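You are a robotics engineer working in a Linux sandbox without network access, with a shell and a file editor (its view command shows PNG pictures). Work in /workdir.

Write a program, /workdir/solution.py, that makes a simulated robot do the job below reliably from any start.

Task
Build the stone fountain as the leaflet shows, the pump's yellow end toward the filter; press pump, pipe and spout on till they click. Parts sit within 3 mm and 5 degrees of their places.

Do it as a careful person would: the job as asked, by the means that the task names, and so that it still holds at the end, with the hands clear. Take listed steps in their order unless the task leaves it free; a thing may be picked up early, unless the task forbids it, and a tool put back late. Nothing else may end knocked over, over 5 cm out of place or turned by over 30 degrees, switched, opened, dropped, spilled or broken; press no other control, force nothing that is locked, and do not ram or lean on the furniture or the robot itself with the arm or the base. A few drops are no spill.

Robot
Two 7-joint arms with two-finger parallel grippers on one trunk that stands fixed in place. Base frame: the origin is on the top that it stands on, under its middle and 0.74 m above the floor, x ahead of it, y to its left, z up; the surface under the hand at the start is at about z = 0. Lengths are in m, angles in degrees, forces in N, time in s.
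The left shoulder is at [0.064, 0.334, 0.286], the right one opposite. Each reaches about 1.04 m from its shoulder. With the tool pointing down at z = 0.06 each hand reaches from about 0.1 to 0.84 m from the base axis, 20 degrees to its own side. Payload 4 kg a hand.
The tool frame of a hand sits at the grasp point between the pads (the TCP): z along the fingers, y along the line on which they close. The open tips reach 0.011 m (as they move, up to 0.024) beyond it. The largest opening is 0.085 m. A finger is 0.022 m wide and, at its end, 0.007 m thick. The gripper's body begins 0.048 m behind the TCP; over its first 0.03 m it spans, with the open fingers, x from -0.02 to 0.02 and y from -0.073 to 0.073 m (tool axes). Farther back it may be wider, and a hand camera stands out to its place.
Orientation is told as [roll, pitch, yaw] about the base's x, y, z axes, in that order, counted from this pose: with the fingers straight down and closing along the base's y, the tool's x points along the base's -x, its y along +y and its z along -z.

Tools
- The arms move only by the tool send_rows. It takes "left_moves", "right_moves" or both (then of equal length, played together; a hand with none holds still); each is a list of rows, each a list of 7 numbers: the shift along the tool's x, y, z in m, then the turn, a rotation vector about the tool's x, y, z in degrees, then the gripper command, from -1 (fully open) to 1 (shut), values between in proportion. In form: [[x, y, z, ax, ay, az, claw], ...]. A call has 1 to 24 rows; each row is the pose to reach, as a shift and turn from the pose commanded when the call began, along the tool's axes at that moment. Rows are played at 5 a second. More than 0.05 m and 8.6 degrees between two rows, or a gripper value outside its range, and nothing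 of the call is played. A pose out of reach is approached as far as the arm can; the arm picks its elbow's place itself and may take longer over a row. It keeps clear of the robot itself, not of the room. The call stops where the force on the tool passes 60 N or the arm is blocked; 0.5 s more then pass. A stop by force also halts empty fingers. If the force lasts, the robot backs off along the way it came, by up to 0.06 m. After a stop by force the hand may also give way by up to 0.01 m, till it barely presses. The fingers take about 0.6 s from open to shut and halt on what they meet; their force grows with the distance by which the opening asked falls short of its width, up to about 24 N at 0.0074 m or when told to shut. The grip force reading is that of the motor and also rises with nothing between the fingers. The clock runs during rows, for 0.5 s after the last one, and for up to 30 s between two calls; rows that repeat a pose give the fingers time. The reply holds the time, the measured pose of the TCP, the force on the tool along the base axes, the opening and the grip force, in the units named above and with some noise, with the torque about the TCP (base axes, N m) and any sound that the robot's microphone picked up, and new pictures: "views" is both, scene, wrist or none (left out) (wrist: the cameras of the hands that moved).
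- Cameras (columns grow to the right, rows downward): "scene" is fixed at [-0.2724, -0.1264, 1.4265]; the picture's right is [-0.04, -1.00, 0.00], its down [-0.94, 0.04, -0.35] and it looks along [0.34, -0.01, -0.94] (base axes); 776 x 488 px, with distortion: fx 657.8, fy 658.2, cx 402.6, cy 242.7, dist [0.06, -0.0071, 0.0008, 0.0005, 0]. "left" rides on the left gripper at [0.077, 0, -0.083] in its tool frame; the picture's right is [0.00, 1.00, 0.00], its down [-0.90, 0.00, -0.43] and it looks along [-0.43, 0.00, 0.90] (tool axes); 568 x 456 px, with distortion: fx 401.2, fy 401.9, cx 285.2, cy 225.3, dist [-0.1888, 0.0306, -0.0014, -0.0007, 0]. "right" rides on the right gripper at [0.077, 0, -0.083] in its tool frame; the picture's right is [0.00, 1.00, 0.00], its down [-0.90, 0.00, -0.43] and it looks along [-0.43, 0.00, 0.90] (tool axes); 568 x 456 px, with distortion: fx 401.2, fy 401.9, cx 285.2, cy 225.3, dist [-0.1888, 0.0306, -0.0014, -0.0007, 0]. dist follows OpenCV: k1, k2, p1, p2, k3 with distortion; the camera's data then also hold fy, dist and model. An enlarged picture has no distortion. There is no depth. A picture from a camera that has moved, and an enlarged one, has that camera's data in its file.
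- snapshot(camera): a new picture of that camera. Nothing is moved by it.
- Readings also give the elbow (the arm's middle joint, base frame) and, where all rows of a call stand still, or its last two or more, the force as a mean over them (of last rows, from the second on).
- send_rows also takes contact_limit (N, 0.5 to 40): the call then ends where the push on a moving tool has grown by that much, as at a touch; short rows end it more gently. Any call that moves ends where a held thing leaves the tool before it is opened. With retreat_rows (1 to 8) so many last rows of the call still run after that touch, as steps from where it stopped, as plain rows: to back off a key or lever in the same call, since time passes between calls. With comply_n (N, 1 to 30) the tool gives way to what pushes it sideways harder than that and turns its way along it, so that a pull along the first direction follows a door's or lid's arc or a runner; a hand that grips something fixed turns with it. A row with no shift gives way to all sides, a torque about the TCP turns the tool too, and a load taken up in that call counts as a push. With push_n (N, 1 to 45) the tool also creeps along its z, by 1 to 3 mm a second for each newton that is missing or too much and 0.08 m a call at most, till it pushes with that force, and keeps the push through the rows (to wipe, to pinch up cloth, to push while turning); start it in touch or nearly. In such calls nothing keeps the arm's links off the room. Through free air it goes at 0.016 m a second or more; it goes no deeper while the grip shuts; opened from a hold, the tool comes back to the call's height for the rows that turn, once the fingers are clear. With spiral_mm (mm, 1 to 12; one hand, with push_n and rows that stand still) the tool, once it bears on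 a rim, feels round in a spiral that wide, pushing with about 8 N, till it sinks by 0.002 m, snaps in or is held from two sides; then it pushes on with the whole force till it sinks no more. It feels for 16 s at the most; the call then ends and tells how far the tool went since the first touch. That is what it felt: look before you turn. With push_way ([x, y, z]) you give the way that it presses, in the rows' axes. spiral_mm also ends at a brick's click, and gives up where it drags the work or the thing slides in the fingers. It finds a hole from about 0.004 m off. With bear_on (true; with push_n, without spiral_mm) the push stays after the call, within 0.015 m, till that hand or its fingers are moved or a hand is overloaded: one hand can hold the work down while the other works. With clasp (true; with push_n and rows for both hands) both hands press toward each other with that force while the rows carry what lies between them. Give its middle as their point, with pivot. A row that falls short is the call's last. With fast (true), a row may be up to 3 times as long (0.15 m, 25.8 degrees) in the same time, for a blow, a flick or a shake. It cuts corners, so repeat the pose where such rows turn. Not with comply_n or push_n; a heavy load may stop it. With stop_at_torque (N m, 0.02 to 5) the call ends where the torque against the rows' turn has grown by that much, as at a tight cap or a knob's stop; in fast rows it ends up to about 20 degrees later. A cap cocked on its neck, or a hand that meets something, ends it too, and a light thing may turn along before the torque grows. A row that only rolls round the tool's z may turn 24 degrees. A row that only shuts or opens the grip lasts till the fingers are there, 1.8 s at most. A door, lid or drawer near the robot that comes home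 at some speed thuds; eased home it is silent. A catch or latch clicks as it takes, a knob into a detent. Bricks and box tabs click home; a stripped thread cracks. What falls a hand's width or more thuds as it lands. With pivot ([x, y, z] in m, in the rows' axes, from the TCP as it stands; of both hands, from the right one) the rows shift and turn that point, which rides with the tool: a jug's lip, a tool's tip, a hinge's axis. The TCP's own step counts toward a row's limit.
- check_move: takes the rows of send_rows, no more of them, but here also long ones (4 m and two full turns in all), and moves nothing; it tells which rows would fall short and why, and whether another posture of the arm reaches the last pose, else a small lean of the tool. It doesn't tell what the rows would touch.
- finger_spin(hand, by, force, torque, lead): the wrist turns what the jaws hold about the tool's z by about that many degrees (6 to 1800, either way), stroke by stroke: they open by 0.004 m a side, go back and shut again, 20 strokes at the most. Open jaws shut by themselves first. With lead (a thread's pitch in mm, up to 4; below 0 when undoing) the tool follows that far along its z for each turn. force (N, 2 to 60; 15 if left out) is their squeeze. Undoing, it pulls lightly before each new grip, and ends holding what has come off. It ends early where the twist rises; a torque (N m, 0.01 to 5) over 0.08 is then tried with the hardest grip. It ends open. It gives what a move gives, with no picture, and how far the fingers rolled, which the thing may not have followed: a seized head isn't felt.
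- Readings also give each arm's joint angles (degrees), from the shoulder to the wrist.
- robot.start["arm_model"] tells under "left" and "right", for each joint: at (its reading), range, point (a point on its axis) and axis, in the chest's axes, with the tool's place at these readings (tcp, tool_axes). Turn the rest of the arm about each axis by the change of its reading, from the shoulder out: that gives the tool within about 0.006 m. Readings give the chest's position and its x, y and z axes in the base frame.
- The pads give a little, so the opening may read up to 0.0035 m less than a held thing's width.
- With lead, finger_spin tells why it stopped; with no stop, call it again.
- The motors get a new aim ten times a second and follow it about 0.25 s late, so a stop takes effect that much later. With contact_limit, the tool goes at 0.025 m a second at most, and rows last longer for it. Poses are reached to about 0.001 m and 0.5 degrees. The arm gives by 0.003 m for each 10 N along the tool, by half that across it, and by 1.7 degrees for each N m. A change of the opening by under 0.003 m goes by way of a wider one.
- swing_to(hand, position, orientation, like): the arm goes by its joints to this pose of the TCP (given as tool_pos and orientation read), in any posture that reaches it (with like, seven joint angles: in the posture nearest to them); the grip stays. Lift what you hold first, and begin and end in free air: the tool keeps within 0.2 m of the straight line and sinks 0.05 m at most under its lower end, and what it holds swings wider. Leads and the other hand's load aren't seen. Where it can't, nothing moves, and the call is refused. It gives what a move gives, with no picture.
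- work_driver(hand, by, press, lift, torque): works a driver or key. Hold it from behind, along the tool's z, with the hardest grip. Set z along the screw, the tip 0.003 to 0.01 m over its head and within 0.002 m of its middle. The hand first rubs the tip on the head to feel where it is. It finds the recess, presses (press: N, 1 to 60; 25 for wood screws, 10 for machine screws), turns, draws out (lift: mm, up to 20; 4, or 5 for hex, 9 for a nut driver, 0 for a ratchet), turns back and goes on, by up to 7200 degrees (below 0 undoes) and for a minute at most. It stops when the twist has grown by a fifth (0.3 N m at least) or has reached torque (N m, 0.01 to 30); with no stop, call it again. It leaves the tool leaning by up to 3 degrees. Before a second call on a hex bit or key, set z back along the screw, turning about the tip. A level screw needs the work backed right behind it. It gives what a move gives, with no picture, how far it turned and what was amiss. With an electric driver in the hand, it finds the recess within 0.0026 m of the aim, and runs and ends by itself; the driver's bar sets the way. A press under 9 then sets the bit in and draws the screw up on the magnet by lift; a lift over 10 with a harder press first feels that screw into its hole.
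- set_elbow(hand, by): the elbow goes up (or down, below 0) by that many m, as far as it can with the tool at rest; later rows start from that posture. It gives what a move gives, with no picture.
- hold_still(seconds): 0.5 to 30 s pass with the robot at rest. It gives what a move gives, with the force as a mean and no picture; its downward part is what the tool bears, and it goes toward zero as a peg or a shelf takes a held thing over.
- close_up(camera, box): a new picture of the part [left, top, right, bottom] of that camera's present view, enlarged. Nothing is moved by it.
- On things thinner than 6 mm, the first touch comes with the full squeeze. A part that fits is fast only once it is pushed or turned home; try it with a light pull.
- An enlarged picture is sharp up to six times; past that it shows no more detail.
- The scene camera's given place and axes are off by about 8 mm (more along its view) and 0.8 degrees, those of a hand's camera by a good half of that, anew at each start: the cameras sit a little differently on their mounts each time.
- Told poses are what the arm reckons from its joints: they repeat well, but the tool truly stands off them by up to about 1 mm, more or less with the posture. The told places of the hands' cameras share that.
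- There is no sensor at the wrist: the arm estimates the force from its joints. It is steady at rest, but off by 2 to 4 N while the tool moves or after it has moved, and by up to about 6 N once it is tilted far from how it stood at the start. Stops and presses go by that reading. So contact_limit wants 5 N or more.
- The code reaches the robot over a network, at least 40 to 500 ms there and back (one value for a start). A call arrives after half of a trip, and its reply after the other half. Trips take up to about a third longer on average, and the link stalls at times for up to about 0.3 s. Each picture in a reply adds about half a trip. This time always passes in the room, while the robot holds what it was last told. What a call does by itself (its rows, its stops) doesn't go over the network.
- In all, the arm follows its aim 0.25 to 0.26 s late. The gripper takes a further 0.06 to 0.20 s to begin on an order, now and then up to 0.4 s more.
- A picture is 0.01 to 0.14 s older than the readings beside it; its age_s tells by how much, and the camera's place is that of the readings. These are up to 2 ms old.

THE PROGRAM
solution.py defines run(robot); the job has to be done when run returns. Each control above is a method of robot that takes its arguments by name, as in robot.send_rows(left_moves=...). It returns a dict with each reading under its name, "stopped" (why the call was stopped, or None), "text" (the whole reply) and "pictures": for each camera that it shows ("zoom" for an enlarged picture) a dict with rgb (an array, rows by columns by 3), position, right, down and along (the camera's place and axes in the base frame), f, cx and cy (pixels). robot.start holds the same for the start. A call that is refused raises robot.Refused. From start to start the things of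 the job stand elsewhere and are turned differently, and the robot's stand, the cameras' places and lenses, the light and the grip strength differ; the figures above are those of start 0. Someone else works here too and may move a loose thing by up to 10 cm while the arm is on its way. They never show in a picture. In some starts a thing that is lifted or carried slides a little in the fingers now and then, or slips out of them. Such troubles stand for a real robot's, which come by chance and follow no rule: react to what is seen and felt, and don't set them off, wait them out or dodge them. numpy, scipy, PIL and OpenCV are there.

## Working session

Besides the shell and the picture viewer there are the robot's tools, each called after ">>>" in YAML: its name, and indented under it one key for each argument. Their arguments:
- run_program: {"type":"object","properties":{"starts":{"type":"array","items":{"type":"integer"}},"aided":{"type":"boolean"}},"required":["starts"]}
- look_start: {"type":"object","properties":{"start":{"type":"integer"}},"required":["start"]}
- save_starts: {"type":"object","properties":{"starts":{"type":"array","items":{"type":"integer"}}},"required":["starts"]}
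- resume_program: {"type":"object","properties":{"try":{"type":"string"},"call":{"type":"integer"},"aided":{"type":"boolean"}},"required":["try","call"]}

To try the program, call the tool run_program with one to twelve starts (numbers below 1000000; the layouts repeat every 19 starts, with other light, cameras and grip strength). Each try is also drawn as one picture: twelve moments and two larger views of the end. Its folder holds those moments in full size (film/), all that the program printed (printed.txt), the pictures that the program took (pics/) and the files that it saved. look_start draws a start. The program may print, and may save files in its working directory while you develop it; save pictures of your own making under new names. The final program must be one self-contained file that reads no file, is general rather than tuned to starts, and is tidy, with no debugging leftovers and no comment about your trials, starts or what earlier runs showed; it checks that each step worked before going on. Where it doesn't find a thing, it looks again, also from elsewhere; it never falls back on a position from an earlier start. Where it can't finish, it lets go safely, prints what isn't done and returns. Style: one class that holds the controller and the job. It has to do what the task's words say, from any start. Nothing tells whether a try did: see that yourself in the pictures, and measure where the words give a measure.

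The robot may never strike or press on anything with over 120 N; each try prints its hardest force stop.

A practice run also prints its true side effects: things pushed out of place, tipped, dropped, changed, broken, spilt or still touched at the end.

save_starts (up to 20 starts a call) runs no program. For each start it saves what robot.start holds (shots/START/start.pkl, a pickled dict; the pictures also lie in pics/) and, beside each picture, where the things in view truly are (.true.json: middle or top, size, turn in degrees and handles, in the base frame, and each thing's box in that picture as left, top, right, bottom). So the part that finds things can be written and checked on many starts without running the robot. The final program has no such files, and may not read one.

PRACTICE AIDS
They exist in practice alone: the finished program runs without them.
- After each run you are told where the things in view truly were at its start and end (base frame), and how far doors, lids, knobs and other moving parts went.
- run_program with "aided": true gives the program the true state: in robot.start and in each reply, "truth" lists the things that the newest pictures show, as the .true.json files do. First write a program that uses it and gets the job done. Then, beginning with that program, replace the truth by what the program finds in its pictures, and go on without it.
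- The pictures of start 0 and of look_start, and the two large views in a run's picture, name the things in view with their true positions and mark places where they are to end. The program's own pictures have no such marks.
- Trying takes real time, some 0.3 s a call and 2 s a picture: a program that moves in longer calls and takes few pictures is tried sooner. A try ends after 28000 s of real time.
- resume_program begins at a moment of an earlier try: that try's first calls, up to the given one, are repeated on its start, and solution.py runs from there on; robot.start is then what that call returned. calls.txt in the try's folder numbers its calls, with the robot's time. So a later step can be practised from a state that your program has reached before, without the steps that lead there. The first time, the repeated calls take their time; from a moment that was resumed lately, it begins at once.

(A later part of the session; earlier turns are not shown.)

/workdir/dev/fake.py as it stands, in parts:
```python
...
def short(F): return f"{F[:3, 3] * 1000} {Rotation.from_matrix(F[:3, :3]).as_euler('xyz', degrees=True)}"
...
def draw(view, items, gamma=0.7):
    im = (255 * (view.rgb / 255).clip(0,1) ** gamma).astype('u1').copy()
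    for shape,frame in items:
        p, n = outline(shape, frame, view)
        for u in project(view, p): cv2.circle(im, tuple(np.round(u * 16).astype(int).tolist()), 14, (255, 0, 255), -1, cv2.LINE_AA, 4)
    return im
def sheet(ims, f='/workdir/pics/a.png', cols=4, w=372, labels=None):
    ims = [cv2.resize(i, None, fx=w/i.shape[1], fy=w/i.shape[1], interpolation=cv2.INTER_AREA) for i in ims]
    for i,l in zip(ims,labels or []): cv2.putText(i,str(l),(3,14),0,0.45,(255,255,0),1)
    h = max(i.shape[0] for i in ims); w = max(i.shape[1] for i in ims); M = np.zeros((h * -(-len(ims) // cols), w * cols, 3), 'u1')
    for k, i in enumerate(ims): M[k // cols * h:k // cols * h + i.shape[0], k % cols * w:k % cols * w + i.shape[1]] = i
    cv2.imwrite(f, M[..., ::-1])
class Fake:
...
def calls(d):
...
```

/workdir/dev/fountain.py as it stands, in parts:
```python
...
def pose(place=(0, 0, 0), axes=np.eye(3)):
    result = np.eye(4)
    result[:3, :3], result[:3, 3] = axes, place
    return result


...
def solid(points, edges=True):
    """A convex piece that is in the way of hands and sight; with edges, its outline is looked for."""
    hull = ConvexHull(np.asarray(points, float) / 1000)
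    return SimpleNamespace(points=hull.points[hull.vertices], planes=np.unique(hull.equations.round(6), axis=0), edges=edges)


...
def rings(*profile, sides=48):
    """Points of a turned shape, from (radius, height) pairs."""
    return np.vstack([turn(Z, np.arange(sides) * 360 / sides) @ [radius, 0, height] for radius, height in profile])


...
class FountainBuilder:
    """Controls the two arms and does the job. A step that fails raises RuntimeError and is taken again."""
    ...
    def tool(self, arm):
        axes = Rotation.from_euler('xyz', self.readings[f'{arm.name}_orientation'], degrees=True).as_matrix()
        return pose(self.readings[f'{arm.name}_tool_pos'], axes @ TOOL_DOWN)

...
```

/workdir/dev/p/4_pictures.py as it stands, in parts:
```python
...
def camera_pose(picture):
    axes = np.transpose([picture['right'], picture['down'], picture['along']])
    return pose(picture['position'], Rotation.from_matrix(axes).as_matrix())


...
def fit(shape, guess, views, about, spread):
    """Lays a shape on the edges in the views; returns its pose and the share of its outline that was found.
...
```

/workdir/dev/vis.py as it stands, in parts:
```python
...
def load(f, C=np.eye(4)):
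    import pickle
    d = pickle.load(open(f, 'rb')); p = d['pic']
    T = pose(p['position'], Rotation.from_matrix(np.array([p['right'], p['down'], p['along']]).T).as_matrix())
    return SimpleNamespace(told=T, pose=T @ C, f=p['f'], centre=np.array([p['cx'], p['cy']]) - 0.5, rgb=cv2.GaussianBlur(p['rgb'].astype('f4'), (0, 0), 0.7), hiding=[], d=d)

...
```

```bash
cd /workdir && python3 - <<'E'
import sys,glob,os; sys.path.insert(0,'dev')
from fake import *
b=FountainBuilder(Fake(4))
for a in b.arms: print('mount',short(a.mount))
for f in sorted(glob.glob('runs/007_start4/*.pkl'),key=os.path.getmtime)+sorted(glob.glob('runs/009_start4/*.pkl')):
    d=pickle.load(open(f,'rb'))
    if d['hand']=='scene': continue
    b.readings=d['state']; arm=b.arms[d['hand']=='right']; print(f[16:],short(inv(b.tool(arm))@camera_pose(d['pic'])),'world',(camera_pose(d['pic'])-b.tool(arm)@arm.mount)[:3,3]*1000)
for s in (19,22,23):
    b=FountainBuilder(Fake(s)); print(s,[short(a.mount) for a in b.arms])
    r=calls(f'runs/012_start{s}')[0][2]; b.readings=r; print(s,[short(inv(b.tool(a))@camera_pose(r['pictures'][a.name])) for a in b.arms])
E
```

```text
mount [ 78.4    0.31 -82.9 ] [-25.52  -0.09  89.99]
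mount [ 77.31  -0.02 -83.87] [-25.45  -0.07  89.94]
cal_right_0.pkl [ 77.57   0.83 -83.44] [-25.46   0.02  89.98] world [-0.79 -0.52 -0.28]
cal_right_1.pkl [ 77.26   0.6  -83.52] [-25.41   0.    89.96] world [-0.22 -0.61 -0.29]
cal_right_2.pkl [ 76.67   0.53 -84.  ] [-25.51  -0.01  89.9 ] world [-0.58 -0.62 -0.03]
cal_right_4.pkl [ 76.88  -0.45 -84.16] [-25.63  -0.01  89.9 ] world [-0.66 -0.14 -0.05]
cal_right_5.pkl [ 76.88  -0.66 -83.6 ] [-25.55  -0.06  89.98] world [-0.6  -0.36 -0.42]
leaf0.pkl [ 76.95  -0.77 -83.93] [-25.44  -0.05  89.98] world [ 0.35 -0.75  0.06]
cal_left_0.pkl [ 76.89   1.25 -83.19] [-25.37  -0.04  89.95] world [-0.56  1.65 -0.45]
cal_left_1.pkl [ 76.77   1.2  -83.16] [-25.42   0.02  89.99] world [-0.98  1.27 -0.96]
cal_left_2.pkl [ 75.86   0.46 -83.32] [-25.47   0.06  89.96] world [-2.03  1.57 -0.26]
cal_left_3.pkl [ 76.56   0.48 -84.09] [-25.48  -0.    89.95] world [-1.65  1.19 -0.83]
cal_left_4.pkl [ 76.24  -0.76 -83.78] [-25.57   0.07  89.91] world [-2.29  0.91 -0.72]
cal_left_5.pkl [ 76.69  -1.36 -83.47] [-25.53   0.03  89.96] world [-2.43 -0.26 -0.2 ]
cradle_left_0.pkl [ 77.08  -1.18 -83.11] [-25.55  -0.    89.98] world [-1.93 -0.36 -0.38]
cradle_left_1.pkl [ 76.07  -0.99 -82.97] [-25.48   0.07  89.9 ] world [-2.59  0.45  0.47]
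cradle_left_2.pkl [ 77.29  -1.06 -82.97] [-25.59  -0.    89.96] world [-1.65 -0.56  0.25]
cradle_left_3.pkl [ 76.19   0.88 -82.88] [-25.45   0.06  89.9 ] world [-1.29  1.85  0.36]
pump_pre.pkl [ 77.86   1.11 -82.68] [-25.48  -0.09  89.93] world [-0.14  0.92 -0.36]
pump_held.pkl [ 77.82   0.84 -82.76] [-25.42   0.02  89.98] world [ 0.07  0.74 -0.28]
pump_over.pkl [ 76.59   1.01 -83.02] [-25.41  -0.06  89.98] world [-0.35  1.88 -0.36]
pump_near.pkl [ 77.17   1.61 -82.75] [-25.46   0.04  89.95] world [-1.06  1.38 -0.47]
t.pkl [ 77.     1.28 -82.83] [-25.39  -0.05  89.92] world [-0.69  1.49 -0.44]
f_left_a.pkl [ 78.54   0.39 -83.16] [-25.51  -0.11  89.91] world [-0.14  0.08  0.26]
f_left_all.pkl [ 78.54   0.39 -83.16] [-25.51  -0.11  89.91] world [-0.14  0.08  0.26]
f_left_b.pkl [ 78.54   0.39 -83.16] [-25.51  -0.11  89.91] world [-0.14  0.08  0.26]
f_right_a.pkl [ 77.1   -0.28 -83.6 ] [-25.5   -0.09  89.9 ] world [ 0.21 -0.26 -0.27]
f_right_all.pkl [ 77.1   -0.28 -83.6 ] [-25.5   -0.09  89.9 ] world [ 0.21 -0.26 -0.27]
f_right_b.pkl [ 77.1   -0.28 -83.6 ] [-25.5   -0.09  89.91] world [ 0.21 -0.26 -0.27]
19 ['[ 75.9    0.43 -83.  ] [-25.57  -0.06  90.01]', '[ 77.1    0.59 -83.7 ] [-25.57  -0.    90.01]']
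19 ['[ 75.9    0.43 -83.  ] [-25.57  -0.06  90.01]', '[ 77.1    0.59 -83.7 ] [-25.57  -0.    90.01]']
22 ['[ 77.2   1.2 -83.2] [-25.46  -0.01  90.14]', '[ 77.5    0.47 -83.5 ] [-25.53   0.04  90.12]']
22 ['[ 77.2   1.2 -83.2] [-25.46  -0.01  90.14]', '[ 77.5    0.47 -83.5 ] [-25.53   0.04  90.12]']
23 ['[ 77.2   1.4 -82.9] [-25.5    0.01  90.01]', '[ 77.25   0.3  -83.57] [-25.55  -0.02  90.01]']
23 ['[ 77.2   1.4 -82.9] [-25.5    0.01  90.01]', '[ 77.25   0.3  -83.57] [-25.55  -0.02  90.01]']
```

```bash
cd /workdir
cat > /tmp/t.py <<'E'
import sys,glob,os; sys.path.insert(0,'dev')
from fake import *
M=pose((0.077,0,-0.083),Rotation.from_euler('xyz',(-25.5,0,90),degrees=True).as_matrix())
corner = rings((5, 0), sides=24)[:, [0, 2, 1]]
face = np.vstack([corner + [-5.93, 0, 5.9], corner + [5.93, 0, 5.9], [(-10.93, 0, -26.5), (10.93, 0, -26.5)]])
pads = [solid(np.vstack([face + side * 42.72 * Y, face + side * 44.23 * Y])) for side in (-1, 1)]
ims=[]
for s in (19,1,21,22,23,5,6,26,46):
  C=calls(f'runs/012_start{s}')
  for h in('left','right'):
    o=[]
    for n,kw,r in C[1:]:
      if n=='close_up' and kw['camera']==h:
        p=r['pictures']['zoom']; v=SimpleNamespace(pose=M,f=p['f'],centre=np.array([p['cx'],p['cy']])-.5,rgb=cv2.GaussianBlur(p['rgb'].astype('f4'),(0,0),.7),hiding=[],balls=(np.zeros((0,3)),np.zeros(0)))
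        F,sup=fit(pads,pose(),[v],pose(),[3.5]*3+[.35]*3); F2,sup2=fit(pads,F,[v],F,[1]*3+[2]*3); o.append(f'{short(F)} {sup:.2f} free {short(F2).split("] [")[1]}')
        if s==19: ims.append(draw(v,[(pads,F)],.5)[240:])
    print(s,h[0],*o,sep=' | ')
sheet(ims,cols=2,w=740)
E
python3 /tmp/t.py
```

```text
19 | l | [ 3.76 -5.36  0.18] [ 0.6   0.09 -0.18] 0.91 free  0.74  0.22 -0.1 ] | [ 3.73 -5.33  0.22] [ 0.58  0.07 -0.16] 0.95 free  0.72  0.18 -0.08]
19 | r | [ 3.1  -0.84  2.  ] [-0.04  0.03  0.01] 0.45 free -0.25  0.23  0.3 ] | [ 3.12 -0.85 -3.81] [0.02 0.06 0.02] 0.62 free 0.04 0.43 0.31]
1 | l | [ 3.97  2.27 -2.21] [-0.15  0.13  0.23] 0.88 free -0.13  0.32  0.29] | [ 3.92  2.29 -2.16] [-0.16  0.06  0.27] 0.89 free -0.13  0.16  0.35]
1 | r | [ 5.35 -0.63 -1.56] [-0.5  -0.13 -0.47] 0.89 free -0.8  -0.24 -0.84] | [ 5.33 -0.65 -1.5 ] [-0.47 -0.15 -0.46] 0.91 free -0.73 -0.31 -0.75]
21 | l | [ 1.07  0.51 -2.38] [-0.76  0.06  0.14] 0.89 free -0.96  0.11 -0.  ] | [ 1.06  0.53 -2.36] [-0.78  0.05  0.15] 0.95 free -0.97  0.09  0.02]
21 | r | [-0.65  2.38 -2.35] [-0.56  0.06  0.24] 0.89 free -0.65  0.14  0.21] | [-0.68  2.39 -2.31] [-0.55  0.07  0.24] 0.90 free -0.64  0.15  0.21]
22 | l | [ 0.35 -1.91  1.17] [-0.1   0.14  0.28] 0.94 free -0.06  0.36  0.37] | [ 0.35 -1.91  1.2 ] [-0.11  0.13  0.27] 0.91 free -0.08  0.35  0.36]
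22 | r | [-6.33  0.88 -0.8 ] [-0.33  0.21  0.35] 0.90 free -0.34  0.6   0.43] | [-6.34  0.87 -0.79] [-0.28  0.21  0.3 ] 0.90 free -0.28  0.64  0.39]
23 | l | [-2.69  5.86  0.5 ] [-0.09 -0.1  -0.31] 0.92 free -0.19 -0.27 -0.45] | [-2.69  5.88  0.48] [-0.09 -0.12 -0.26] 0.93 free -0.17 -0.35 -0.38]
23 | r | [ 0.58 -2.01  1.36] [-0.11 -0.15  0.17] 0.93 free -0.1  -0.43  0.22] | [ 0.58 -2.03  1.37] [-0.11 -0.15  0.13] 0.92 free -0.1  -0.47  0.19]
5 | l | [ 1.91  3.09 -2.8 ] [ 0.38  0.12 -0.18] 0.89 free  0.46  0.29 -0.14] | [ 1.91  3.11 -2.76] [ 0.37  0.13 -0.14] 0.93 free  0.45  0.34 -0.1 ]
5 | r | [ 5.66 -1.96 -4.54] [0.33 0.05 0.28] 0.92 free 0.49 0.1  0.47] | [ 5.65 -1.99 -4.54] [0.33 0.04 0.21] 0.91 free 0.48 0.09 0.38]
6 | l | [ 1.4   4.13 11.01] [-0.3   0.06 -0.05] 0.89 free -0.42  0.19 -0.13] | [ 1.41  4.15 11.07] [-0.31  0.08 -0.02] 0.92 free -0.44  0.26 -0.09]
6 | r | [-3.6   3.7   3.66] [0.16 0.09 0.09] 0.94 free 0.22 0.29 0.15] | [-3.6   3.66  3.68] [0.16 0.08 0.07] 0.95 free 0.23 0.25 0.12]
26 | l | [ 0.33  1.27 -3.87] [-0.43  0.06  0.25] 0.86 free -0.48  0.2   0.26] | [ 0.3   1.29 -3.83] [-0.46  0.02  0.26] 0.88 free -0.52  0.06  0.26]
26 | r | [ 2.7   0.79 -9.07] [ 0.06 -0.19 -0.1 ] 0.88 free  0.05 -0.42 -0.11] | [ 2.67  0.75 -9.03] [ 0.06 -0.21 -0.18] 0.89 free  0.04 -0.47 -0.21]
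46 | l | [  5.13  -0.36 -10.11] [-0.29 -0.05 -0.11] 0.91 free -0.41 -0.11 -0.24] | [  5.1   -0.36 -10.07] [-0.31 -0.08 -0.13] 0.95 free -0.43 -0.16 -0.26]
46 | r | [ 3.24  2.3  -9.51] [-0.57 -0.05  0.43] 0.93 free -0.62 -0.12  0.47] | [ 3.23  2.28 -9.49] [-0.54 -0.05  0.41] 0.93 free -0.59 -0.13  0.44]
```

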